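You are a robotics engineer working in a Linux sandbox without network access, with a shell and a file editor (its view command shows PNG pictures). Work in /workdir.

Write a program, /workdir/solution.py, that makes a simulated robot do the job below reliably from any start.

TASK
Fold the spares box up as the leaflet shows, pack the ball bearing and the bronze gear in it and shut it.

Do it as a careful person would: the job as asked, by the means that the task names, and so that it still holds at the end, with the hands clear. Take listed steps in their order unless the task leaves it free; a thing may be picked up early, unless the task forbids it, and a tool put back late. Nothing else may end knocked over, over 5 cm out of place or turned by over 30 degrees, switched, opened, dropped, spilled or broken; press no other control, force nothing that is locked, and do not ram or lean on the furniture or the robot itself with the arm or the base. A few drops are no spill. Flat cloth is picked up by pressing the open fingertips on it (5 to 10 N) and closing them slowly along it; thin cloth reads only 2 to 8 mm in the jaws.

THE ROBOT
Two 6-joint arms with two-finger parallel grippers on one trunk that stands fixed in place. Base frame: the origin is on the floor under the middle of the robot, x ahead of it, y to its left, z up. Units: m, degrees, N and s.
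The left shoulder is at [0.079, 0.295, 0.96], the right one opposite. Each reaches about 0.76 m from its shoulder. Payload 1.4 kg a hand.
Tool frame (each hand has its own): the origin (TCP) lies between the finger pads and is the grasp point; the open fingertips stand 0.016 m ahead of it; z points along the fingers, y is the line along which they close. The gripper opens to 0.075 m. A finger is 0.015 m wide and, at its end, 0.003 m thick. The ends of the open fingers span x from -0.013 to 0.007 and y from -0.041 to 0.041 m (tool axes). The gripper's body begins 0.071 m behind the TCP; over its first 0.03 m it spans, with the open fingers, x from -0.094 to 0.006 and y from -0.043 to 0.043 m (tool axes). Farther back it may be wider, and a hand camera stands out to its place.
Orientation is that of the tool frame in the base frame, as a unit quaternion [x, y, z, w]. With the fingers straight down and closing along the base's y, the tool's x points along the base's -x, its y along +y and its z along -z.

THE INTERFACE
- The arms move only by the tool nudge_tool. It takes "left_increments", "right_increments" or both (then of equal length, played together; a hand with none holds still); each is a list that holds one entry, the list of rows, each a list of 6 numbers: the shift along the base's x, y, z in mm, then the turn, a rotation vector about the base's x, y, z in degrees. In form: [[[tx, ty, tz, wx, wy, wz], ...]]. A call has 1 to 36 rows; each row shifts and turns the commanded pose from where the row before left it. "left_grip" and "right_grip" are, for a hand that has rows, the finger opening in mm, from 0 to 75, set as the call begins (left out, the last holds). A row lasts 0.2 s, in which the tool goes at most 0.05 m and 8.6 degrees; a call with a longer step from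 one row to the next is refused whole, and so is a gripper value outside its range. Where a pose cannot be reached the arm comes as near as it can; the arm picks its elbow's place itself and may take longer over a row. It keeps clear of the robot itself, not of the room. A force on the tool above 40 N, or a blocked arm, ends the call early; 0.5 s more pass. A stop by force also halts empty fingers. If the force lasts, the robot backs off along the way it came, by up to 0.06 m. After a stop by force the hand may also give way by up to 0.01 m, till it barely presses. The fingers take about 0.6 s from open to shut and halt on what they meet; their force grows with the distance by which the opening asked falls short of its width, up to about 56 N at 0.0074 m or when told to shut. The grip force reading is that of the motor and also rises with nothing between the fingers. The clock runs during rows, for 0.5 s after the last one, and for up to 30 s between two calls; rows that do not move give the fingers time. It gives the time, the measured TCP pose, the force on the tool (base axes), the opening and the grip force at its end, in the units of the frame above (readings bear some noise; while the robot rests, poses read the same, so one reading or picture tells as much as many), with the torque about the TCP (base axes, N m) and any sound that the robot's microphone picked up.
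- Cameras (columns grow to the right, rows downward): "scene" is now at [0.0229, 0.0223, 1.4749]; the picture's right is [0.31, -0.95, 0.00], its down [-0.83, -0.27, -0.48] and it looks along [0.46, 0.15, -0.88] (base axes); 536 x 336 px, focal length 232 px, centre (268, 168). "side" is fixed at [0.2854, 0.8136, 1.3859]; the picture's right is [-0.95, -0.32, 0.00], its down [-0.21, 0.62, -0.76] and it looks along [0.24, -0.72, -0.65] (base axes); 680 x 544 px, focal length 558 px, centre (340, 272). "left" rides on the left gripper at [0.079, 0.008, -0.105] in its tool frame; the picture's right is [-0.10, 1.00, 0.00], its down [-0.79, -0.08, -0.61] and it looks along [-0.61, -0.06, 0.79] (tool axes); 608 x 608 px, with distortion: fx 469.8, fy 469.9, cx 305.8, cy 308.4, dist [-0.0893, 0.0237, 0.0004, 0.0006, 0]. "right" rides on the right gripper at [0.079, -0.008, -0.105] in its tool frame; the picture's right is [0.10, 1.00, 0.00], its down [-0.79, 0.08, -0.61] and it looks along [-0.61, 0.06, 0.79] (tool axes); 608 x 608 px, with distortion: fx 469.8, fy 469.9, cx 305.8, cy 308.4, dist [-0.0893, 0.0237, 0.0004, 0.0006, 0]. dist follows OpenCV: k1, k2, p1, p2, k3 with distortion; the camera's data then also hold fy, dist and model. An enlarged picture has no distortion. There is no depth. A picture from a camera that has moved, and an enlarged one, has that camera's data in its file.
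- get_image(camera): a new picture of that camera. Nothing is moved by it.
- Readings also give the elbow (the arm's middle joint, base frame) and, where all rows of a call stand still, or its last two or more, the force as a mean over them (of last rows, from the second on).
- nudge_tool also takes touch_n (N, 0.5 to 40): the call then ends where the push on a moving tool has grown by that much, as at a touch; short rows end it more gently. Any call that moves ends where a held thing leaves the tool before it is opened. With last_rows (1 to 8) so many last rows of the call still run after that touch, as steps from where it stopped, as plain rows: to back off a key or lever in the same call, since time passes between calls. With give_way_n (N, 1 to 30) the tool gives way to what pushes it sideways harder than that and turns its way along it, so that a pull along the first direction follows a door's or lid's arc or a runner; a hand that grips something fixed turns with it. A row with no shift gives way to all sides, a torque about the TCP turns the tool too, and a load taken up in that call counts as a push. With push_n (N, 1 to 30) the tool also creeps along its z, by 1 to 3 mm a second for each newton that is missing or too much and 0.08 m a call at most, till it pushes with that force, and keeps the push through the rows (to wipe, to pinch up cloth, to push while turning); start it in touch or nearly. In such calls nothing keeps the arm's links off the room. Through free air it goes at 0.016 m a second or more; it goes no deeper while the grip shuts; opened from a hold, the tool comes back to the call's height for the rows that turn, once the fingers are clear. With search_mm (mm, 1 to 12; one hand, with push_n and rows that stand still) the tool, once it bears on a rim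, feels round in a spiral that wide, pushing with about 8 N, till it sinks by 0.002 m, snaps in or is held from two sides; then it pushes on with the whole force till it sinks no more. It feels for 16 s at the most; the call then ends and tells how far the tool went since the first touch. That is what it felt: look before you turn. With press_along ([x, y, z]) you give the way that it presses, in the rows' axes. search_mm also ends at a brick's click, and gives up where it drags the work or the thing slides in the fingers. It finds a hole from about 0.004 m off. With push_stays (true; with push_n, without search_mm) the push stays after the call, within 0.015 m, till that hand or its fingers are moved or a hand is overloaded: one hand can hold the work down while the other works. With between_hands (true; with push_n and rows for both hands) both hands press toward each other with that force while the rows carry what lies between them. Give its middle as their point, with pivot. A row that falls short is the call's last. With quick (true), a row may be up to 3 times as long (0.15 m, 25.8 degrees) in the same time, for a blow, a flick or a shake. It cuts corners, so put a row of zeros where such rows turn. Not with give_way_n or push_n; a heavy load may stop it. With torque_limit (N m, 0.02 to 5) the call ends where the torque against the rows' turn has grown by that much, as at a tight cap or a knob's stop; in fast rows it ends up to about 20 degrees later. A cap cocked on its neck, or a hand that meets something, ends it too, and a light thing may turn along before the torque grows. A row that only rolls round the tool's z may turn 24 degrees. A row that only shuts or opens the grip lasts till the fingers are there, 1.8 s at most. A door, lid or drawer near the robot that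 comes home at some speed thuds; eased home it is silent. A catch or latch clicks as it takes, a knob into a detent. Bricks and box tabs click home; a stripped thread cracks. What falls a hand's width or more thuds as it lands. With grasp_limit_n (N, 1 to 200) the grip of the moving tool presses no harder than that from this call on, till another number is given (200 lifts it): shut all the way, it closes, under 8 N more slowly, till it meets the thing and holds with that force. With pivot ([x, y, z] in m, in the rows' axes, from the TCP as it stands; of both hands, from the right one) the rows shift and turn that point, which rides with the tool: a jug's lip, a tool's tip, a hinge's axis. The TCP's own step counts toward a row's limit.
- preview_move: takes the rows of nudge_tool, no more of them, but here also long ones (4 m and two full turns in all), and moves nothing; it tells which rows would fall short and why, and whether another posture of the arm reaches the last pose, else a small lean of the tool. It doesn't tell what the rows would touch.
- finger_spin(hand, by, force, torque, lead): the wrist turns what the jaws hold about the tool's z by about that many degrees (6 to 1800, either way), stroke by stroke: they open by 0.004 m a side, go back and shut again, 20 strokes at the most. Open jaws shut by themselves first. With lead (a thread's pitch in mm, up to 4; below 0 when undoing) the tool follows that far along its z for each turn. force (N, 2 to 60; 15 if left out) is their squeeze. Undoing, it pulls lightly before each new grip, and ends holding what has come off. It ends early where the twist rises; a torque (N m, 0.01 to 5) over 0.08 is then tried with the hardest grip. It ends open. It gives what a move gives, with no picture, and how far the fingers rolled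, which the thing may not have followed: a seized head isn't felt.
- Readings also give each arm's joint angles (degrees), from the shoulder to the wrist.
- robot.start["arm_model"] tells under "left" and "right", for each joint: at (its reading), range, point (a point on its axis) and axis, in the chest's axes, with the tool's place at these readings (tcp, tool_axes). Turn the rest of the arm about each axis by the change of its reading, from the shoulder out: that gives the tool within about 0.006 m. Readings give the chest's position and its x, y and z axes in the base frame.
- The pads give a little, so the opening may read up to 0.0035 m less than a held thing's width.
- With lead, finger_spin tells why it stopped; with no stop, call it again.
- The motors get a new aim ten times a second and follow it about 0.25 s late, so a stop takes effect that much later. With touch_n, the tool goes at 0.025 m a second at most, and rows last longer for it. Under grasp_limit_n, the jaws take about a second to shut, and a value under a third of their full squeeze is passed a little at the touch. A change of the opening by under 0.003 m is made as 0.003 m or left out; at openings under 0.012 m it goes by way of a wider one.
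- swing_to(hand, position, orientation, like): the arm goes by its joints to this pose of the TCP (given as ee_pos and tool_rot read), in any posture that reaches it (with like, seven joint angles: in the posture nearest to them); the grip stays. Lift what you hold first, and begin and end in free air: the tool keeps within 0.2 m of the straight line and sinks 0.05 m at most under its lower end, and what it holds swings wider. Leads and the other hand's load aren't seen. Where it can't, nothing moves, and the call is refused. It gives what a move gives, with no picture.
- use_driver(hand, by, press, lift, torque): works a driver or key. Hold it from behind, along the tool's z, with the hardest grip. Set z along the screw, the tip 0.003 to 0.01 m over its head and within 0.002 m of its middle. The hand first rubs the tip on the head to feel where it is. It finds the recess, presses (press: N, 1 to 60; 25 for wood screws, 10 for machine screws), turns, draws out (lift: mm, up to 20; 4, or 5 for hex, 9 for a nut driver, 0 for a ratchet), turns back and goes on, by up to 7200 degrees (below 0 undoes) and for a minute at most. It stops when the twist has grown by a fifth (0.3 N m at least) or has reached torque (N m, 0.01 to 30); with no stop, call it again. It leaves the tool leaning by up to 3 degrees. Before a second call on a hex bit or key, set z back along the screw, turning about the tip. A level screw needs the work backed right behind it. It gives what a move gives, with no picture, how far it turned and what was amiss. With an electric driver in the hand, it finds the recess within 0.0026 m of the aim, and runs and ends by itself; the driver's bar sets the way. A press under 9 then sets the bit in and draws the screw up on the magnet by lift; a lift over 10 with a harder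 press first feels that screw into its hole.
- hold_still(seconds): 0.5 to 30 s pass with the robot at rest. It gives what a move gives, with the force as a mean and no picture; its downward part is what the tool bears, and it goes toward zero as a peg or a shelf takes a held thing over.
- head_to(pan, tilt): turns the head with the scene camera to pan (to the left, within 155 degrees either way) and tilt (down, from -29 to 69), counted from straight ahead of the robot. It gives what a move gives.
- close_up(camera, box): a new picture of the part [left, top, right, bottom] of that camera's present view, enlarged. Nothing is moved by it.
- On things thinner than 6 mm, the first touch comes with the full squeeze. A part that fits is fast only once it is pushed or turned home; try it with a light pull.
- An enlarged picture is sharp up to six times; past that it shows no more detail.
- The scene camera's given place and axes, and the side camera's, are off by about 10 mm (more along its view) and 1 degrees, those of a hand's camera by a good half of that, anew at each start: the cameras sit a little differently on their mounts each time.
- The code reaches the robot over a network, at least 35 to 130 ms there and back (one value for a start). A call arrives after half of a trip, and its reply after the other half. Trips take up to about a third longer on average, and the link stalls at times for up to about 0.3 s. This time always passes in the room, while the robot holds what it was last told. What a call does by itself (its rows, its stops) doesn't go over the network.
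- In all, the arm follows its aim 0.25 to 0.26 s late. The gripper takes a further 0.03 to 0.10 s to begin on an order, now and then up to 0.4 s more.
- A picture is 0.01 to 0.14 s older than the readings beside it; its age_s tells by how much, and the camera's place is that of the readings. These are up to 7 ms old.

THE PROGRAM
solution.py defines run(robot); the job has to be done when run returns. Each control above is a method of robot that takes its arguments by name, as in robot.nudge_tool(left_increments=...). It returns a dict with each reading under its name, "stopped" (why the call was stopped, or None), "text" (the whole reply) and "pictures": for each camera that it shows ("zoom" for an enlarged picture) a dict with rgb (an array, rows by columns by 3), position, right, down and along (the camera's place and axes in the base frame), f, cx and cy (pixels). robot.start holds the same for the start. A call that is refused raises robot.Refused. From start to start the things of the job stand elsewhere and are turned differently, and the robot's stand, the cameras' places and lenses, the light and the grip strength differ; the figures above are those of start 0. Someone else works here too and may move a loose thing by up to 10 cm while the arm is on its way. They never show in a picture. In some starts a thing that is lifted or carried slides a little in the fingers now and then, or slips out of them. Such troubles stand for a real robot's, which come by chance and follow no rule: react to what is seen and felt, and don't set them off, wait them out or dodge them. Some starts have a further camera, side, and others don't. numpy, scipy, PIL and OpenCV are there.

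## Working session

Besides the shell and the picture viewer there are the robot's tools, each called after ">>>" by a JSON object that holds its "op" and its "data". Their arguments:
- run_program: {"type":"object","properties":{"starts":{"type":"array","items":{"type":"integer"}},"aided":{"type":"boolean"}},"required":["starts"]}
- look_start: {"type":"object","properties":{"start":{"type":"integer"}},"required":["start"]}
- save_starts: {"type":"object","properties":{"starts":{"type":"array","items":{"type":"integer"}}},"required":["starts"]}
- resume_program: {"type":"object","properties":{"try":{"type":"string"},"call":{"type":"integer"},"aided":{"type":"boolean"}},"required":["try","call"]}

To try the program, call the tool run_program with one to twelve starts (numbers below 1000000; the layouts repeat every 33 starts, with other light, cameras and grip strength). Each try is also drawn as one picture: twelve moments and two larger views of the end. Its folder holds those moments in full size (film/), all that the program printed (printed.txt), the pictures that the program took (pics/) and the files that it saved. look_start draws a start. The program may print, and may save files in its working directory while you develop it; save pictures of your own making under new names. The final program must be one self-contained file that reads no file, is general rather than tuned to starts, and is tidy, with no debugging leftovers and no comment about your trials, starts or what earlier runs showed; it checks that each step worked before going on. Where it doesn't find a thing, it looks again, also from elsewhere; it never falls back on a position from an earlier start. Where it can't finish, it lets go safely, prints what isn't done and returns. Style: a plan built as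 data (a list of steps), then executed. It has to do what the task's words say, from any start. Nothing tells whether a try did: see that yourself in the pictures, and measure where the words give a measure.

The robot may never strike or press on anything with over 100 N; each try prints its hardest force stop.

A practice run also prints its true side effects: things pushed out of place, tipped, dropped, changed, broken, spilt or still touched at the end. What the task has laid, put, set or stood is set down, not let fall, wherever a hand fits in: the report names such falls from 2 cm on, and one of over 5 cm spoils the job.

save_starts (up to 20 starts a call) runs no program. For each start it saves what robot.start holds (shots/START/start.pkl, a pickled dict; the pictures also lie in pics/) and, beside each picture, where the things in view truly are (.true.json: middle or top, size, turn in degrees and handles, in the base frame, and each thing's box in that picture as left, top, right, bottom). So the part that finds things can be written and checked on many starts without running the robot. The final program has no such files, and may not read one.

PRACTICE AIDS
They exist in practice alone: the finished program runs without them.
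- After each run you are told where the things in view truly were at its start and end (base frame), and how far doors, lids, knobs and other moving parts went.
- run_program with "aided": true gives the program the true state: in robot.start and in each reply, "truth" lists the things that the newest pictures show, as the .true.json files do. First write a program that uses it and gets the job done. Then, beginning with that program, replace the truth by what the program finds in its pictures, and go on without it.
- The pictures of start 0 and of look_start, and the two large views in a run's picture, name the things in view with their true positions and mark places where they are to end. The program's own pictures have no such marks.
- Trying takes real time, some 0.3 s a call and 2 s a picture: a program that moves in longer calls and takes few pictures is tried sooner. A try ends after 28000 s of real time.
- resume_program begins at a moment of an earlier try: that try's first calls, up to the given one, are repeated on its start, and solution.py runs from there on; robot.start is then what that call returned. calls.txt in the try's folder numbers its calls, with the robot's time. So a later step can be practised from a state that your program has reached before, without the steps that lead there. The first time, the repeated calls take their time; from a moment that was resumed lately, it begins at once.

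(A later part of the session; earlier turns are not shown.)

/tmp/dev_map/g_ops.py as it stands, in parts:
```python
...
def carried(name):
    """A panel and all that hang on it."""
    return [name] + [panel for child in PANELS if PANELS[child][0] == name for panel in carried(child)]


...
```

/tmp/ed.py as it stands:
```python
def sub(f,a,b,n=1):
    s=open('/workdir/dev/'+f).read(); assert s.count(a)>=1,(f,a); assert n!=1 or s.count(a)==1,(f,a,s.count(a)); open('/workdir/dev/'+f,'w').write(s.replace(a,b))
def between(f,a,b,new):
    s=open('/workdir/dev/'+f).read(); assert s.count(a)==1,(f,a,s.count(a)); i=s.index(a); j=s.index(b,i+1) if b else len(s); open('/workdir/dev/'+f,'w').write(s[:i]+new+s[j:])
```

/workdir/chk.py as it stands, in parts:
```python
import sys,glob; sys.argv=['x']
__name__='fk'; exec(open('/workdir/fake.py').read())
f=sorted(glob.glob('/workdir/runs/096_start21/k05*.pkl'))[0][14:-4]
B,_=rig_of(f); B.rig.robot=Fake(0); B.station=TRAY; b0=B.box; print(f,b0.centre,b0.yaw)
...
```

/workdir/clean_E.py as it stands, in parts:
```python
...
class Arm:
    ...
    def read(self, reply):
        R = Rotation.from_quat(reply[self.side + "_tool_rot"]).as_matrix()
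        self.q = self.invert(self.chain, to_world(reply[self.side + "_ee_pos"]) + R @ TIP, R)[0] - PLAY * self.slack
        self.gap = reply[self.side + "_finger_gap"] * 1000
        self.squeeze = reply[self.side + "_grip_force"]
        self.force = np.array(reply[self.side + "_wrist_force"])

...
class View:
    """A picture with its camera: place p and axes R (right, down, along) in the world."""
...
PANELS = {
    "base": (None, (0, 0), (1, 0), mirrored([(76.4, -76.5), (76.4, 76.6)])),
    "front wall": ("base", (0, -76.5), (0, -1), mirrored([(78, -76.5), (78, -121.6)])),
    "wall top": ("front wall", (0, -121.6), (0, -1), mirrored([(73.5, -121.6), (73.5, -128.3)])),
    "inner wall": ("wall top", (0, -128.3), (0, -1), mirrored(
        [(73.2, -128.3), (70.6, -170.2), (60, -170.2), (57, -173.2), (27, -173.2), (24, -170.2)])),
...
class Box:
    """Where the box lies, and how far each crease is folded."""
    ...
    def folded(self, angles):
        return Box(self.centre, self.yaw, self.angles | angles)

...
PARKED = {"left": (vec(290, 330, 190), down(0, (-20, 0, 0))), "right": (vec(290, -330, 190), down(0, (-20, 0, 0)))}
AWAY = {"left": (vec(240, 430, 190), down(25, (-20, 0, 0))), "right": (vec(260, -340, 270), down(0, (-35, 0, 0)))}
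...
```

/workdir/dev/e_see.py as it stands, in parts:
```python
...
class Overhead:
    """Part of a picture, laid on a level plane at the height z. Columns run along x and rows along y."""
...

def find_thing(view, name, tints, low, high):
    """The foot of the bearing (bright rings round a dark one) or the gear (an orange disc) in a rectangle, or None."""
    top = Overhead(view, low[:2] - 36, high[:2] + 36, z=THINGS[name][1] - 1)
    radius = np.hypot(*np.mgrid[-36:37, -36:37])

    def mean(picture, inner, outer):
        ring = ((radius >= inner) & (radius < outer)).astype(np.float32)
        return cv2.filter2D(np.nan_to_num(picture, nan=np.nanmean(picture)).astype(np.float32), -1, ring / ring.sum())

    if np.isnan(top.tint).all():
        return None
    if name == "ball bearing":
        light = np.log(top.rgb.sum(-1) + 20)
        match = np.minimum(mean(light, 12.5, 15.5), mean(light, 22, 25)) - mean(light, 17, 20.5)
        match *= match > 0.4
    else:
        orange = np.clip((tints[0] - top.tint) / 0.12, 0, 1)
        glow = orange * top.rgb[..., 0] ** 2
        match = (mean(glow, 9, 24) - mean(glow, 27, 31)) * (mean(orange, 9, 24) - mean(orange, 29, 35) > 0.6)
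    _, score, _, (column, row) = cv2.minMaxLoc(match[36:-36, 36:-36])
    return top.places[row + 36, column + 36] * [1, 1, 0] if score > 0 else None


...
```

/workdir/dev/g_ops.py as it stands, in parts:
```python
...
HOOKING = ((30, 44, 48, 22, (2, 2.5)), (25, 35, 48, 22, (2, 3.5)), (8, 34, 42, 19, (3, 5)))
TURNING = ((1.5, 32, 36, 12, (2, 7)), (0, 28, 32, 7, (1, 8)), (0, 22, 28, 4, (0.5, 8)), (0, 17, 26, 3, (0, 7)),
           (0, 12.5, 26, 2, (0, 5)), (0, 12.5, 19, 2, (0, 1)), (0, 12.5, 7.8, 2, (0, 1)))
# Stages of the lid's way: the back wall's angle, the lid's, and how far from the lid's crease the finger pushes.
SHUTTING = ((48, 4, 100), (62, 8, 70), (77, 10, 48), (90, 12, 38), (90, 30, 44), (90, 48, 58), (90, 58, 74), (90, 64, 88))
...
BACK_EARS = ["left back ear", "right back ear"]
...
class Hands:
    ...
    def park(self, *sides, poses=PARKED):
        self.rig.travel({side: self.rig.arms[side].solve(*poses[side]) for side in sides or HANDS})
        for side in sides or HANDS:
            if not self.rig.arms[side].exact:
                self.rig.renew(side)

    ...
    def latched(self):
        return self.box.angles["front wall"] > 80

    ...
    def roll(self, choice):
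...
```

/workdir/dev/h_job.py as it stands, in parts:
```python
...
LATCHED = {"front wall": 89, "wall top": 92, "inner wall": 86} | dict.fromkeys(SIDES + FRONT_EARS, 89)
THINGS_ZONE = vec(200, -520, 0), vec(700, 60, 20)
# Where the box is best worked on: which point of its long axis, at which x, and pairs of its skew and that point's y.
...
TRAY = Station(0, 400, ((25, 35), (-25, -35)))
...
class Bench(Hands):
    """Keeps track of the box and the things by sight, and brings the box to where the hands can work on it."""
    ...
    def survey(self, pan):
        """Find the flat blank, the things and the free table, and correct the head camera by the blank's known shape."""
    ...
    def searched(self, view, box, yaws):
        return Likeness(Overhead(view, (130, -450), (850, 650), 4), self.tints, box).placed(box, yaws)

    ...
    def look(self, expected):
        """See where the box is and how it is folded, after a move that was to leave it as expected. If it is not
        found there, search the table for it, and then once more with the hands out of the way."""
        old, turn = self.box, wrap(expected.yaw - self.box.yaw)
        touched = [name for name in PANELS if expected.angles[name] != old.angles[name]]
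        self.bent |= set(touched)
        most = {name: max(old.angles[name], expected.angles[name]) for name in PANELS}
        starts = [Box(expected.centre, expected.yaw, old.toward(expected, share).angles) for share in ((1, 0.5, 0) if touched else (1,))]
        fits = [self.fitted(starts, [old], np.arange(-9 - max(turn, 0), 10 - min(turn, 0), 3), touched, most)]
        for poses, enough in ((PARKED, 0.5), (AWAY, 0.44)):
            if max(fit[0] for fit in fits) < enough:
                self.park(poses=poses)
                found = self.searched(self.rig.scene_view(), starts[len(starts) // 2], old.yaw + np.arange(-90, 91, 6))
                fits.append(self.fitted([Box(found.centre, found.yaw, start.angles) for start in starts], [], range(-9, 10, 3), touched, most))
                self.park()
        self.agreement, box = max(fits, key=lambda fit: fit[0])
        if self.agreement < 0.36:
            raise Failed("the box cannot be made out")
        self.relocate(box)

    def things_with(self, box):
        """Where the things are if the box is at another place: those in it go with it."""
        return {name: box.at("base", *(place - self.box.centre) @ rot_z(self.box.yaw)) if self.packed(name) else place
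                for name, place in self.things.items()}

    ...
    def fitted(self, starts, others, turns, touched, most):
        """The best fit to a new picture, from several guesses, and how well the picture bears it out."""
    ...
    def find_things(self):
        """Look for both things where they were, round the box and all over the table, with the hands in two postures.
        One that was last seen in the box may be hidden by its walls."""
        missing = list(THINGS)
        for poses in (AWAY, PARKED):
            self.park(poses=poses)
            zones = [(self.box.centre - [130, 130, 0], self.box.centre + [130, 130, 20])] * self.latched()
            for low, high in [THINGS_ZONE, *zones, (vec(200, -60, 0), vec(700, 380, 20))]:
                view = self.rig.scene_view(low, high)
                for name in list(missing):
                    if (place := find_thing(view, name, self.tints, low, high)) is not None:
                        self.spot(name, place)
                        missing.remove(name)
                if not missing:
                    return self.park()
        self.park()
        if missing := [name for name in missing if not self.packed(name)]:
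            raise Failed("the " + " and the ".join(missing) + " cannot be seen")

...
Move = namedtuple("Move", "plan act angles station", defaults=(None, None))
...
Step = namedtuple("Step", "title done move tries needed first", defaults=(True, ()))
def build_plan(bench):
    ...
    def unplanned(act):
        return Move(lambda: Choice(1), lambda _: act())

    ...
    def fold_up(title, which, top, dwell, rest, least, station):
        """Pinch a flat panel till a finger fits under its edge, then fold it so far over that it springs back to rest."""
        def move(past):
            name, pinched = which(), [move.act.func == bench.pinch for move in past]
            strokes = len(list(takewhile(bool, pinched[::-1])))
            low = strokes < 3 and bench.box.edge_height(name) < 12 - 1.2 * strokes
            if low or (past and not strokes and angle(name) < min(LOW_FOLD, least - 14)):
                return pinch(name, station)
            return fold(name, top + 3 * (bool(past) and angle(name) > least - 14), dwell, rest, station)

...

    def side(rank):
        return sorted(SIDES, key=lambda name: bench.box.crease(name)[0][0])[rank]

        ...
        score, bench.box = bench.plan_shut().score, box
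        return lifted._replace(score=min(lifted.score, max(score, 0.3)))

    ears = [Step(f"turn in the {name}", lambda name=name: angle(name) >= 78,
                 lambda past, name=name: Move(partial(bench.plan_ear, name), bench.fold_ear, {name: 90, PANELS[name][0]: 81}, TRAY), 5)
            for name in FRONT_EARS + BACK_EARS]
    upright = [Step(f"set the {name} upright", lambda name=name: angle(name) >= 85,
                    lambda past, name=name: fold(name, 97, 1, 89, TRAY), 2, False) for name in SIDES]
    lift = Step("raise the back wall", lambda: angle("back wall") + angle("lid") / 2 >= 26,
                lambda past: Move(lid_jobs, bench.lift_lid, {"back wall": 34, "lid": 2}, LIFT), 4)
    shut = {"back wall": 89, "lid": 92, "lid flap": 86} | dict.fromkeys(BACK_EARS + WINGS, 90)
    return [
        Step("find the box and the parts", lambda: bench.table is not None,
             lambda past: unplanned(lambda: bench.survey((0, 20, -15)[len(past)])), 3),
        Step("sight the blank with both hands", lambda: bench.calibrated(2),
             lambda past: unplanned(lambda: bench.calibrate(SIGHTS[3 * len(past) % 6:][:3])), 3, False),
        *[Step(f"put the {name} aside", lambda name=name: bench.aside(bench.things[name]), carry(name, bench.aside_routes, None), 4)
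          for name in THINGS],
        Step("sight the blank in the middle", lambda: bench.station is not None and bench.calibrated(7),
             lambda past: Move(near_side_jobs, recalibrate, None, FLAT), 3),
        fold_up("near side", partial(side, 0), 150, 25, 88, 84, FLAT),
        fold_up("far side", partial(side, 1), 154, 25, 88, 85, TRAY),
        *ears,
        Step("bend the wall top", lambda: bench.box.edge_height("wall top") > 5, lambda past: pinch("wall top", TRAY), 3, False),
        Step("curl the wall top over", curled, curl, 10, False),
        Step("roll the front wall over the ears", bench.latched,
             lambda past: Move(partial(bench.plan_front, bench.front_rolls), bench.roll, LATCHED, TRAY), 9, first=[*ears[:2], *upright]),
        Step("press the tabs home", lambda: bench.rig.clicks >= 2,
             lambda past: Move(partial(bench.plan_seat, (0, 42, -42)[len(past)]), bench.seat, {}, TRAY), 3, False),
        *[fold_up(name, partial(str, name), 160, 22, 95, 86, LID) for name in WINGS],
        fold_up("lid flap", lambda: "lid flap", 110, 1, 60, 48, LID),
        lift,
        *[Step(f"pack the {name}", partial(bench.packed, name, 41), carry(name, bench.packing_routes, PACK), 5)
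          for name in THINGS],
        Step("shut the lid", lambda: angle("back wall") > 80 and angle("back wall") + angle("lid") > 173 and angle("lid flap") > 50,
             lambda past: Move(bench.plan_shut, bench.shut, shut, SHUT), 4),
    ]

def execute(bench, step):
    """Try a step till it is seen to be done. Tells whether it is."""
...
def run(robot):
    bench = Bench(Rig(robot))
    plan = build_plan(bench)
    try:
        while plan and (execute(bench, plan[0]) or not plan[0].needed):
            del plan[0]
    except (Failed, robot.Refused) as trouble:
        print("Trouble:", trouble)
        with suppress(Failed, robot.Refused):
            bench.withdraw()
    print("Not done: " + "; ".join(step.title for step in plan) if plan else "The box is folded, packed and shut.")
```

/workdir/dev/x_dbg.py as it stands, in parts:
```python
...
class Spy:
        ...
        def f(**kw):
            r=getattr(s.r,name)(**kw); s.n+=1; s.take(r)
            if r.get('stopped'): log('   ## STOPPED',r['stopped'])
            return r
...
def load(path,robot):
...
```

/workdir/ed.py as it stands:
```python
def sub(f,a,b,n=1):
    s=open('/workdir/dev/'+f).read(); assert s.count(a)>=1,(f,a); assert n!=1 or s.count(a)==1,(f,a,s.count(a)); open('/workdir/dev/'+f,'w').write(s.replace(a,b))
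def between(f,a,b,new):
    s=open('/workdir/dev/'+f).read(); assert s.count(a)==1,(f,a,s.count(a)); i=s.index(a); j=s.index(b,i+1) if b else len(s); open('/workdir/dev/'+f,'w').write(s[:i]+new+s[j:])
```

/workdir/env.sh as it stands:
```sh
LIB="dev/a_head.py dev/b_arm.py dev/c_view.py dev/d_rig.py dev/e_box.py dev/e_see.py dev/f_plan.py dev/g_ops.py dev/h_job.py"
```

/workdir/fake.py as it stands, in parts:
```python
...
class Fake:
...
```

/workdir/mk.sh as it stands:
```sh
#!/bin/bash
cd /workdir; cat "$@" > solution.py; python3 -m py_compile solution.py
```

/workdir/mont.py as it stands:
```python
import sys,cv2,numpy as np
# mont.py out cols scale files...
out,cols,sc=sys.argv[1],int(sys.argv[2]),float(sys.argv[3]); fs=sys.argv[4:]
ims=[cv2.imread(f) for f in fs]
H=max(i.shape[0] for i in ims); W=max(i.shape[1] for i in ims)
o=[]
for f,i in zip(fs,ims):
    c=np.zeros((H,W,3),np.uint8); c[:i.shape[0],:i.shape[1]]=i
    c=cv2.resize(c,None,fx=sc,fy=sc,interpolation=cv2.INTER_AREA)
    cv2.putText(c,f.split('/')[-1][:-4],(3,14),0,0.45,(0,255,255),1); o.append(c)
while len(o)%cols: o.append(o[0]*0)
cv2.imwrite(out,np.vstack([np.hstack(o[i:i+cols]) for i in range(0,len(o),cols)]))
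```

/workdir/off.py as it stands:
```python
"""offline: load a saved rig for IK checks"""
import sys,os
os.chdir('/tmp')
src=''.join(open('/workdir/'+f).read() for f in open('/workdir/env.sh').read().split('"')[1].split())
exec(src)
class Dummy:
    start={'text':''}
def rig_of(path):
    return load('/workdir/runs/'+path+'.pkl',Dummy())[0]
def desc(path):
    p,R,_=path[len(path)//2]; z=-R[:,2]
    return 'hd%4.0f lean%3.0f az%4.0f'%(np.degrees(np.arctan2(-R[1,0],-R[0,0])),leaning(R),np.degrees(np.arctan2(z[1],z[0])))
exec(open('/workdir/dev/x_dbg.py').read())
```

View /workdir/m24.png

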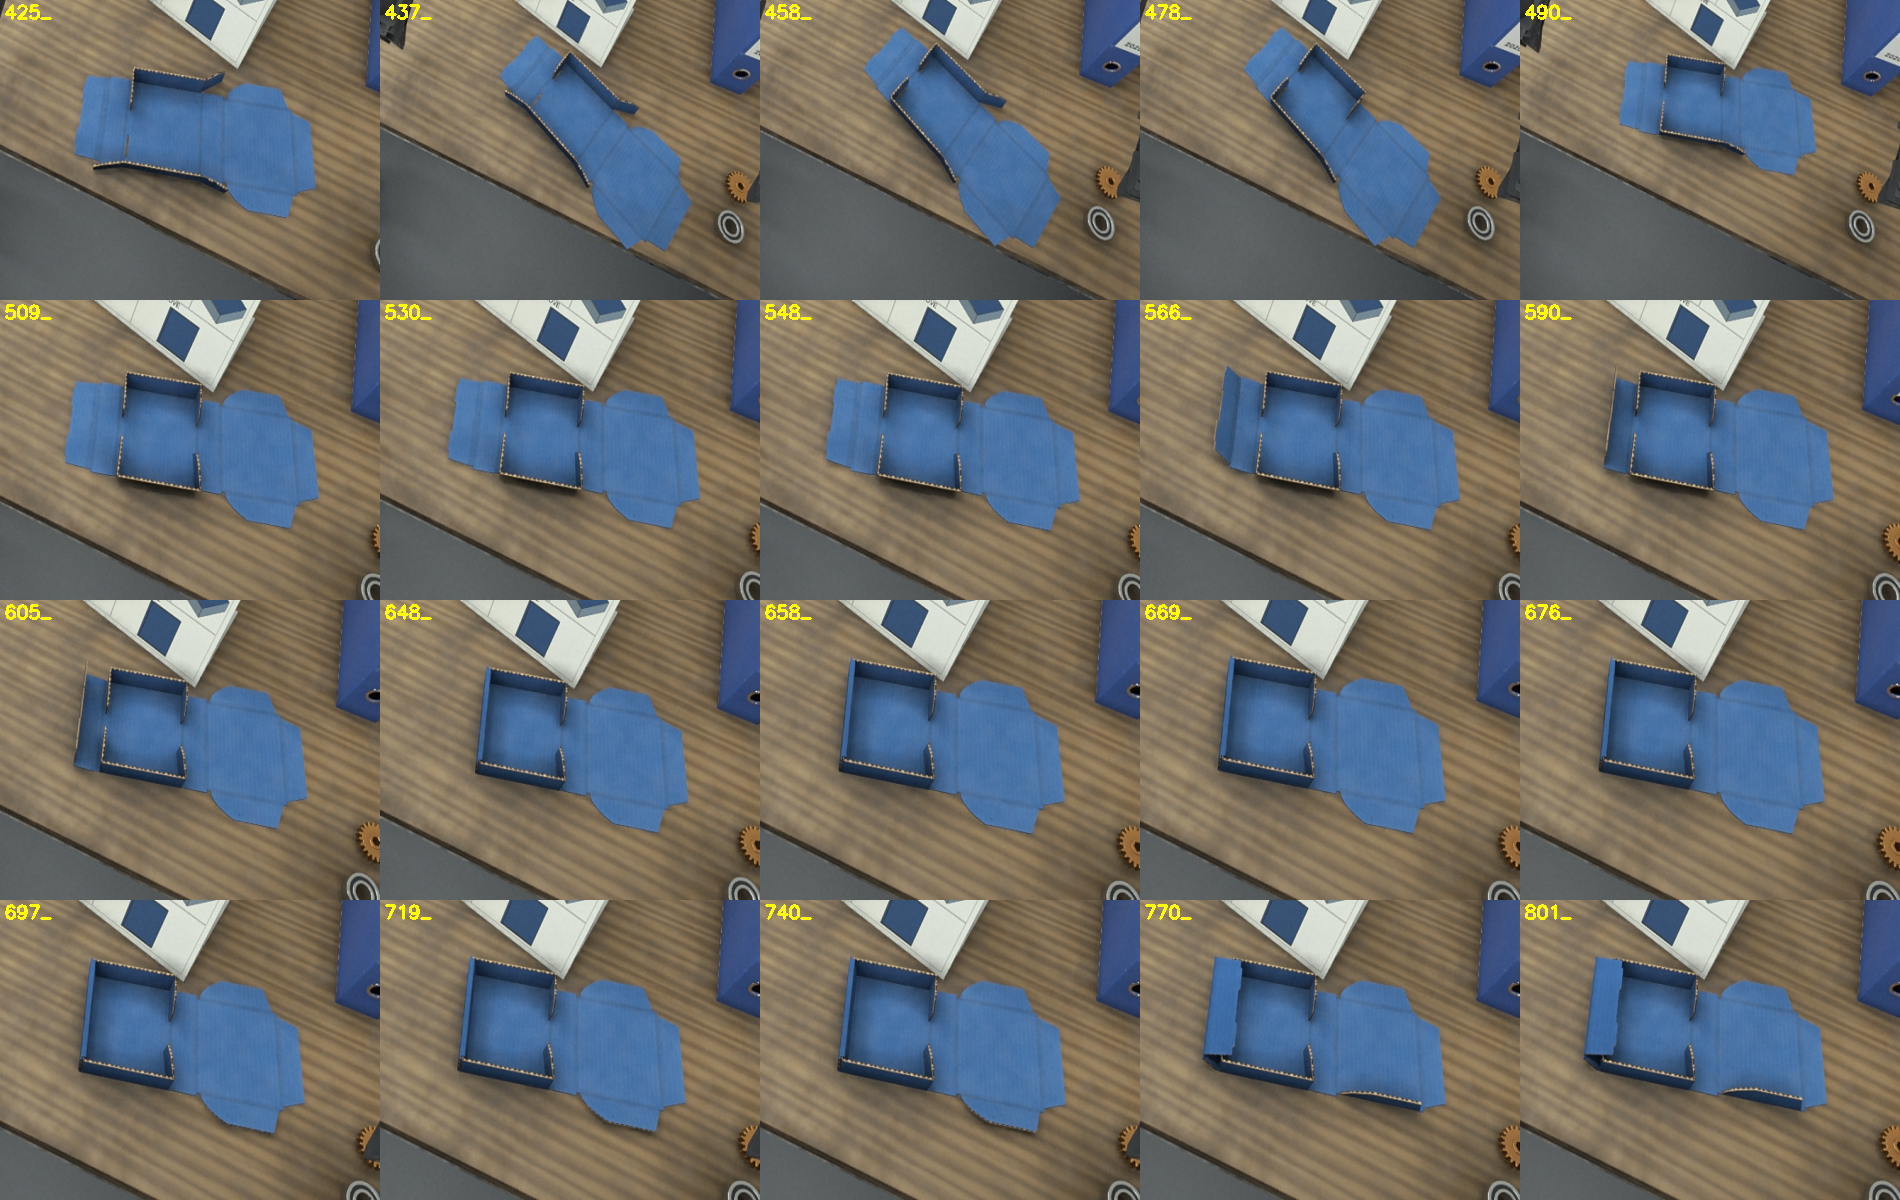

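View /workdir/m25.png

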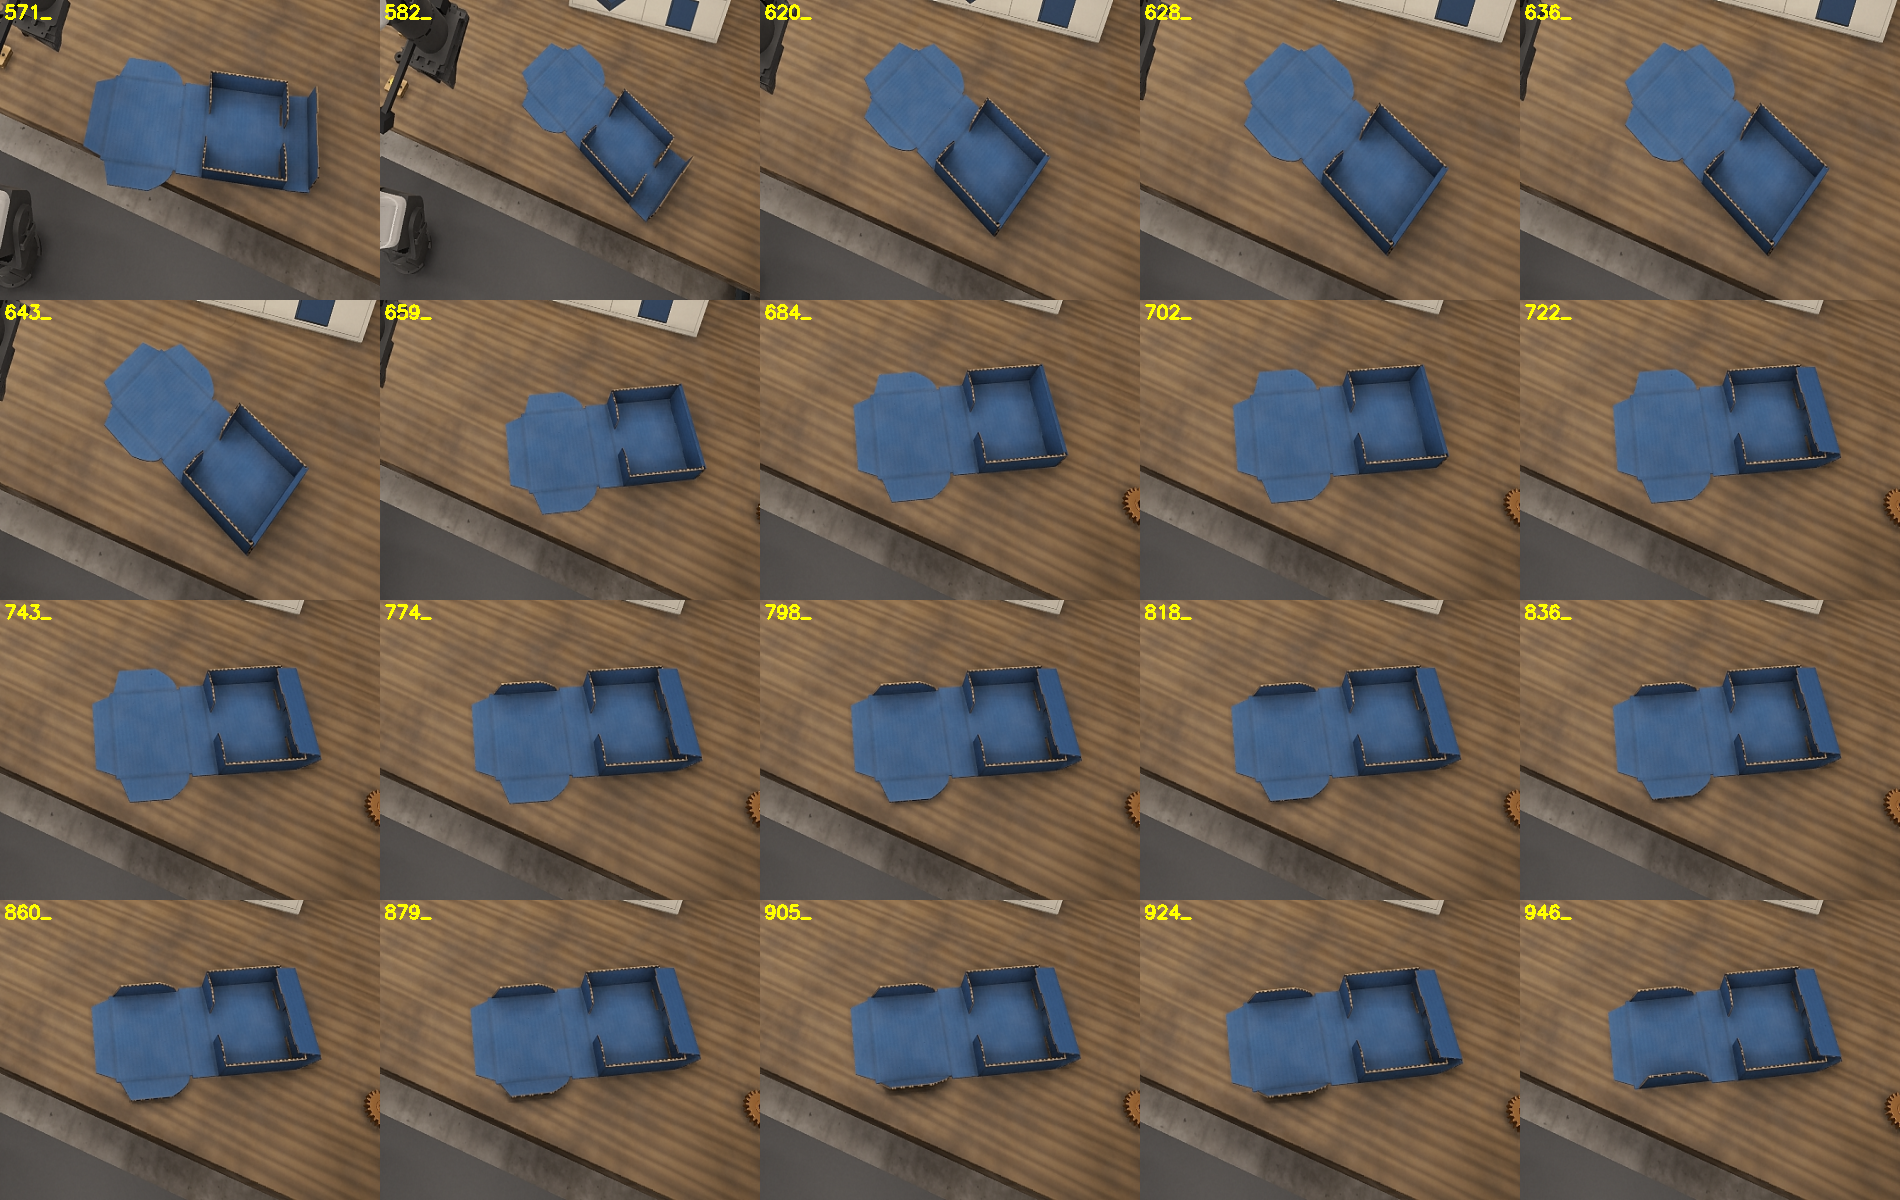

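```bash
cd /workdir; cp -r dev dev_old10; python3 - <<'EOF'
exec(open('/workdir/ed.py').read())
between('g_ops.py','TURNING = ((1.5','# Stages of the lid','''TURNING = ((1.5, 32, 36, 12, (2, 7)), (0, 28, 32, 7, (1, 8)), (0, 22, 28, 4, (0.5, 8)), (0, 16, 26, 3, (0, 8)),
           (0, 11, 26, 2, (0, 7)), (0, 11, 19, 2, (0, 2)), (0, 11, 7.8, 2, (0, 2)))
''')
sub('e_see.py','def find_thing(view, name, tints, low, high):','def find_thing(view, name, tints, low, high, contrast=0.4):')
sub('e_see.py','match *= match > 0.4','match *= match > contrast')
sub('h_job.py','''        for poses in (AWAY, PARKED):
            self.park(poses=poses)
            zones''','''        for poses, contrast in ((AWAY, 0.4), (PARKED, 0.26)):
            self.park(poses=poses)
            zones''')
sub('h_job.py','find_thing(view, name, self.tints, low, high))','find_thing(view, name, self.tints, low, high, contrast))')
sub('h_job.py','unplanned(lambda: bench.survey((0, 20, -15)[len(past)]))','unplanned(partial(bench.survey, (20, -15, 0)[len(past)]))')
sub('h_job.py','THINGS_ZONE = vec','SPRUNG = {"front wall": 51, "wall top": 60, "inner wall": 57}\nTHINGS_ZONE = vec')
sub('h_job.py','''        fits = [self.fitted(starts, [old],''','''        if self.latched() and not self.clicked():
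            starts.append(starts[0].folded(SPRUNG))
        fits = [self.fitted(starts, [old],''')
sub('h_job.py','''    def things_with(self, box):''','''    def clicked(self):
        """Till both tabs have been heard to take, the front wall may spring open again."""
        return self.rig.clicks >= 2

    def things_with(self, box):''')
sub('h_job.py','''    def side(rank):''','''    def roll(_):
        return Move(partial(bench.plan_front, bench.front_rolls), bench.roll, LATCHED, TRAY)

    def seat(past):
        """Press on the wall's top and squeeze the wall anew, by turns."""
        if len(past) % 2 or not bench.latched():
            return roll(past)
        return Move(partial(bench.plan_seat, (0, 42, -42)[len(past) // 2]), bench.seat, {}, TRAY)

    def side(rank):''')
between('h_job.py','        Step("roll the front wall over the ears"','        *[fold_up(name, partial(str, name)','''        *front,
''')
sub('h_job.py','''    lift = Step("raise the back wall"''','''    front = [Step("roll the front wall over the ears", bench.latched, roll, 9, first=[*ears[:2], *upright]),
             Step("press the tabs home", bench.clicked, seat, 6, False)]
    lift = Step("raise the back wall"''')
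sub('h_job.py','''        lift,
''','''        *front,
        lift,
''')
sub('h_job.py','"; ".join(step.title for step in plan)','"; ".join(dict.fromkeys(step.title for step in plan))')
EOF
cat > chk3.py <<'EOF'
import sys,glob; sys.argv=['x']
exec(open('/workdir/off.py').read())
import json
def pic(f):
    j=json.load(open(f[:-4]+'.json')); j['rgb']=cv2.imread(f)[:,:,::-1]; return j
for n in ('010','030'):
    v=View(pic(f'/workdir/runs/098_start26/pics/{n}_zoom.png')); print(n,find_thing(v,'ball bearing',(0,1),*THINGS_ZONE,0.26),flush=True)
B,_=rig_of(sorted(glob.glob('/workdir/runs/096_start21/k05*.pkl'))[0][14:-4]); B.park=lambda *a,**k:None; B.things={}; B.bent=set(PANELS)-{'base','lid','back wall','lid flap'}
for s,ns in ((24,(740,770)),(25,(702,722))):
  for n in ns:
    v=View(pic(f'/workdir/runs/098_start{s}/pics/{n}_zoom.png')); B.rig.scene_view=lambda *a:v; B.rig.clicks=0
    B.tints=np.nanpercentile(Overhead(v,(330,-350),(600,400),4).tint,(25,94))
    b=Box((0,0),0).folded(LATCHED|dict.fromkeys(BACK_EARS,94)|({'right lid wing':92} if n==770 else {}))
    B.box=B.searched(v,b,range(0,360,4)); B.look(B.box); print(s,n,B.box.centre,round(B.box.yaw),[round(B.box.angles[k]) for k in carried('front wall')],'%.2f'%B.agreement,flush=True)
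EOF
cat > chk4.py <<'EOF'
import sys,glob; sys.argv=['x']
__name__='fk'; exec(open('/workdir/fake.py').read())
Bench.roll=_roll
B,_=rig_of(sorted(glob.glob('/workdir/runs/096_start21/k05*.pkl'))[0][14:-4]); B.rig.robot=Fake(0); B.station=TRAY; B.rig.clicks=0
plan=build_plan(B); T=[s.title for s in plan]; print(T[-13:])
for k in range(3): m=plan[0].move([0]*k)
for step in plan[T.index('bend the wall top'):T.index('press the tabs home')+1]: print(step.title,execute(B,step),flush=True)
EOF
(OMP_NUM_THREADS=1 timeout 45 python3 chk3.py > o3 2>&1 &) ; timeout 45 python3 chk4.py 2>&1 | tail -12 | cut -c1-420; for i in $(seq 25); do pgrep -f chk3.py >/dev/null || break; sleep 1; done; tail -12 o3
```

```text
['bend the wall top', 'curl the wall top over', 'roll the front wall over the ears', 'press the tabs home', 'fold the right lid wing', 'fold the left lid wing', 'fold the lid flap', 'roll the front wall over the ears', 'press the tabs home', 'raise the back wall', 'pack the ball bearing', 'pack the bronze gear', 'shut the lid']
pinch_TOP:0.75R bend the wall top True
curl:1.17R curl:1.17R curl the wall top over True
roll:0.92R roll the front wall over the ears True
seat:1.23R roll:0.94R seat:1.23R roll:0.71R seat:1.23R 
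 [place 0.92 (400 -35 -50) 4s] slide:1.28L roll:0.92R press the tabs home False
010 [ 547. -183.    0.]
030 [ 559. -193.    0.]
24 740 [402.2   2.5   0. ] 190 [89, 92, 86] 0.65
24 770 [403.    4.1   0. ] 190 [58, 60, 58] 0.62
25 702 [ 485.7 -131.2    0. ] 24 [82, 70, 57] 0.54
25 722 [ 486.7 -134.1    0. ] 24 [51, 59, 58] 0.51
```

```bash
cd /workdir; python3 mont.py m27.png 2 1 runs/098_start25/film/11_2529s.png runs/098_start27/film/11_2157s.png; ls -la m27.png
```

```text
-rw-r--r-- 1 agent agent 691855 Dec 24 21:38 m27.png
```

View /workdir/runs/098_start27/film.png

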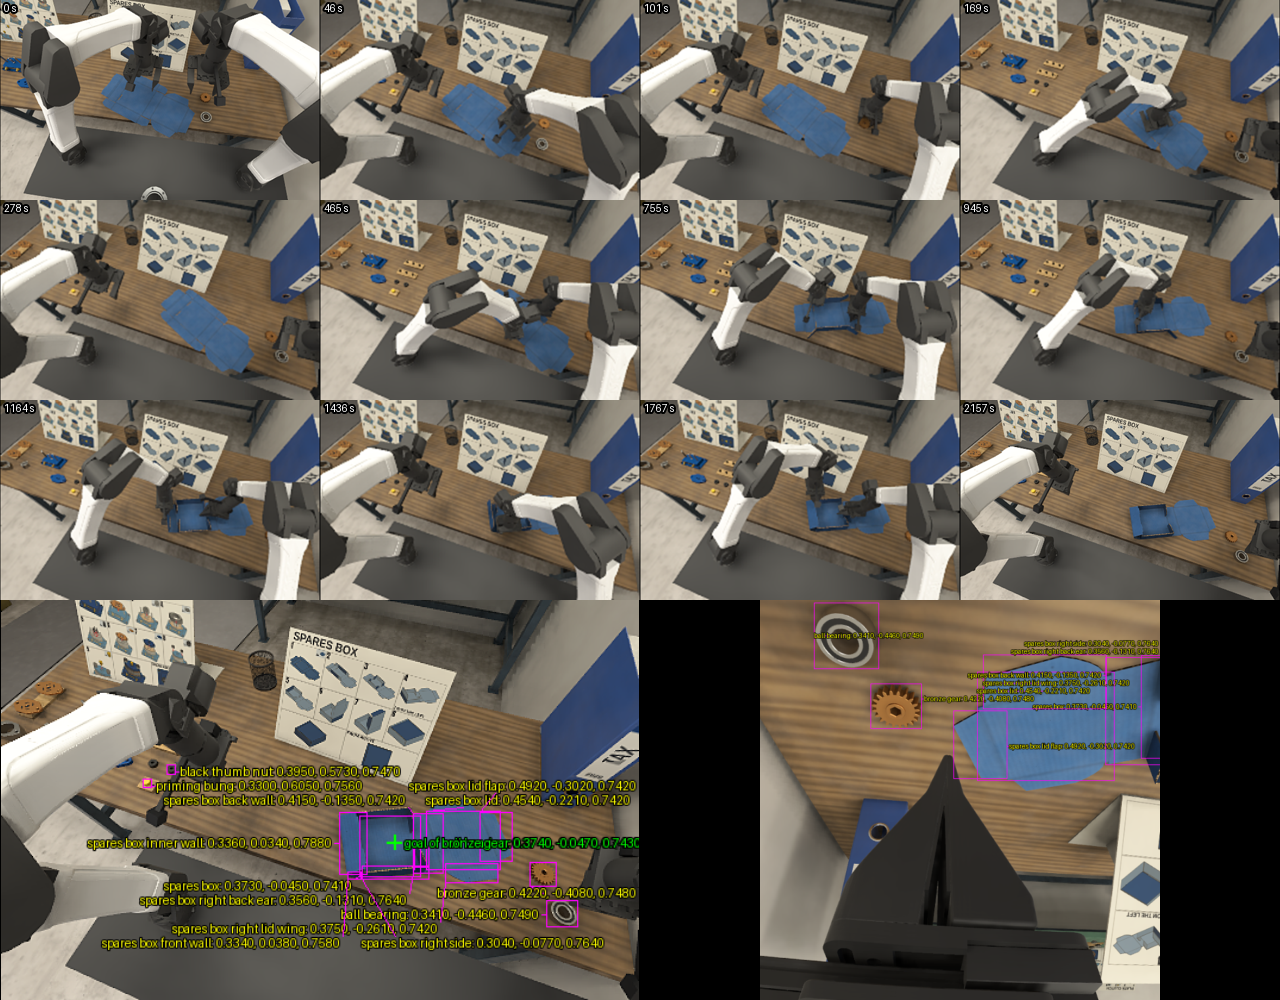

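```bash
cd /workdir; . ./env.sh; ./mk.sh $LIB; cp solution.py clean_F.py; (timeout 90 python3 fake.py 0 > f0.txt 2>&1 &); timeout 90 python3 fake.py 13 > f13.txt 2>&1; for i in $(seq 10); do pgrep -f "fake.py 0" >/dev/null || break; sleep 1; done; for f in f0.txt f13.txt; do echo "== $f"; grep -c -i "traceback\|NOT DONE" $f; tail -c 330 $f; echo; done; python3 -c "
import runpy,re; g=runpy.run_path('solution.py'); print(g['run'], re.findall(r'open\(|pickle|truth|imwrite',open('solution.py').read()))"
```

```text
== f0.txt
0
R pinch_LW:1.17R fold_LW_160_:0.97R pinch_FLAP:0.94L pinch_FLAP:0.94L pinch_FLAP:0.94L fold_FLAP_11:1.02R 
 [place 1.00 (430 35 192) 3s] slide:1.28L lift_lid:1.00R 
 [place 1.00 (475 35 218) 5s] slide:1.28R take_ball_be:1.00R take_bronze_:0.89R 
 [place 1.17 (430 35 192) 2s] slide:1.28R shut:1.17R 
sim 1493 s, calls 598, cpu 58

== f13.txt
0
0 155) 0s] slide:1.28L pinch_RW:1.08R pinch_RW:1.08R fold_RW_160_:1.02L pinch_LW:1.17R pinch_LW:1.17R fold_LW_160_:1.01R pinch_FLAP:0.94L pinch_FLAP:0.94L pinch_FLAP:0.94L fold_FLAP_11:1.02R 
 [place 1.00 (490 35 192) 32s] slide:1.21L lift_lid:1.00R take_ball_be:0.89R take_bronze_:0.95R shut:1.05R 
sim 1450 s, calls 580, cpu 73

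<function run at 0x7f760d437b00> []
```

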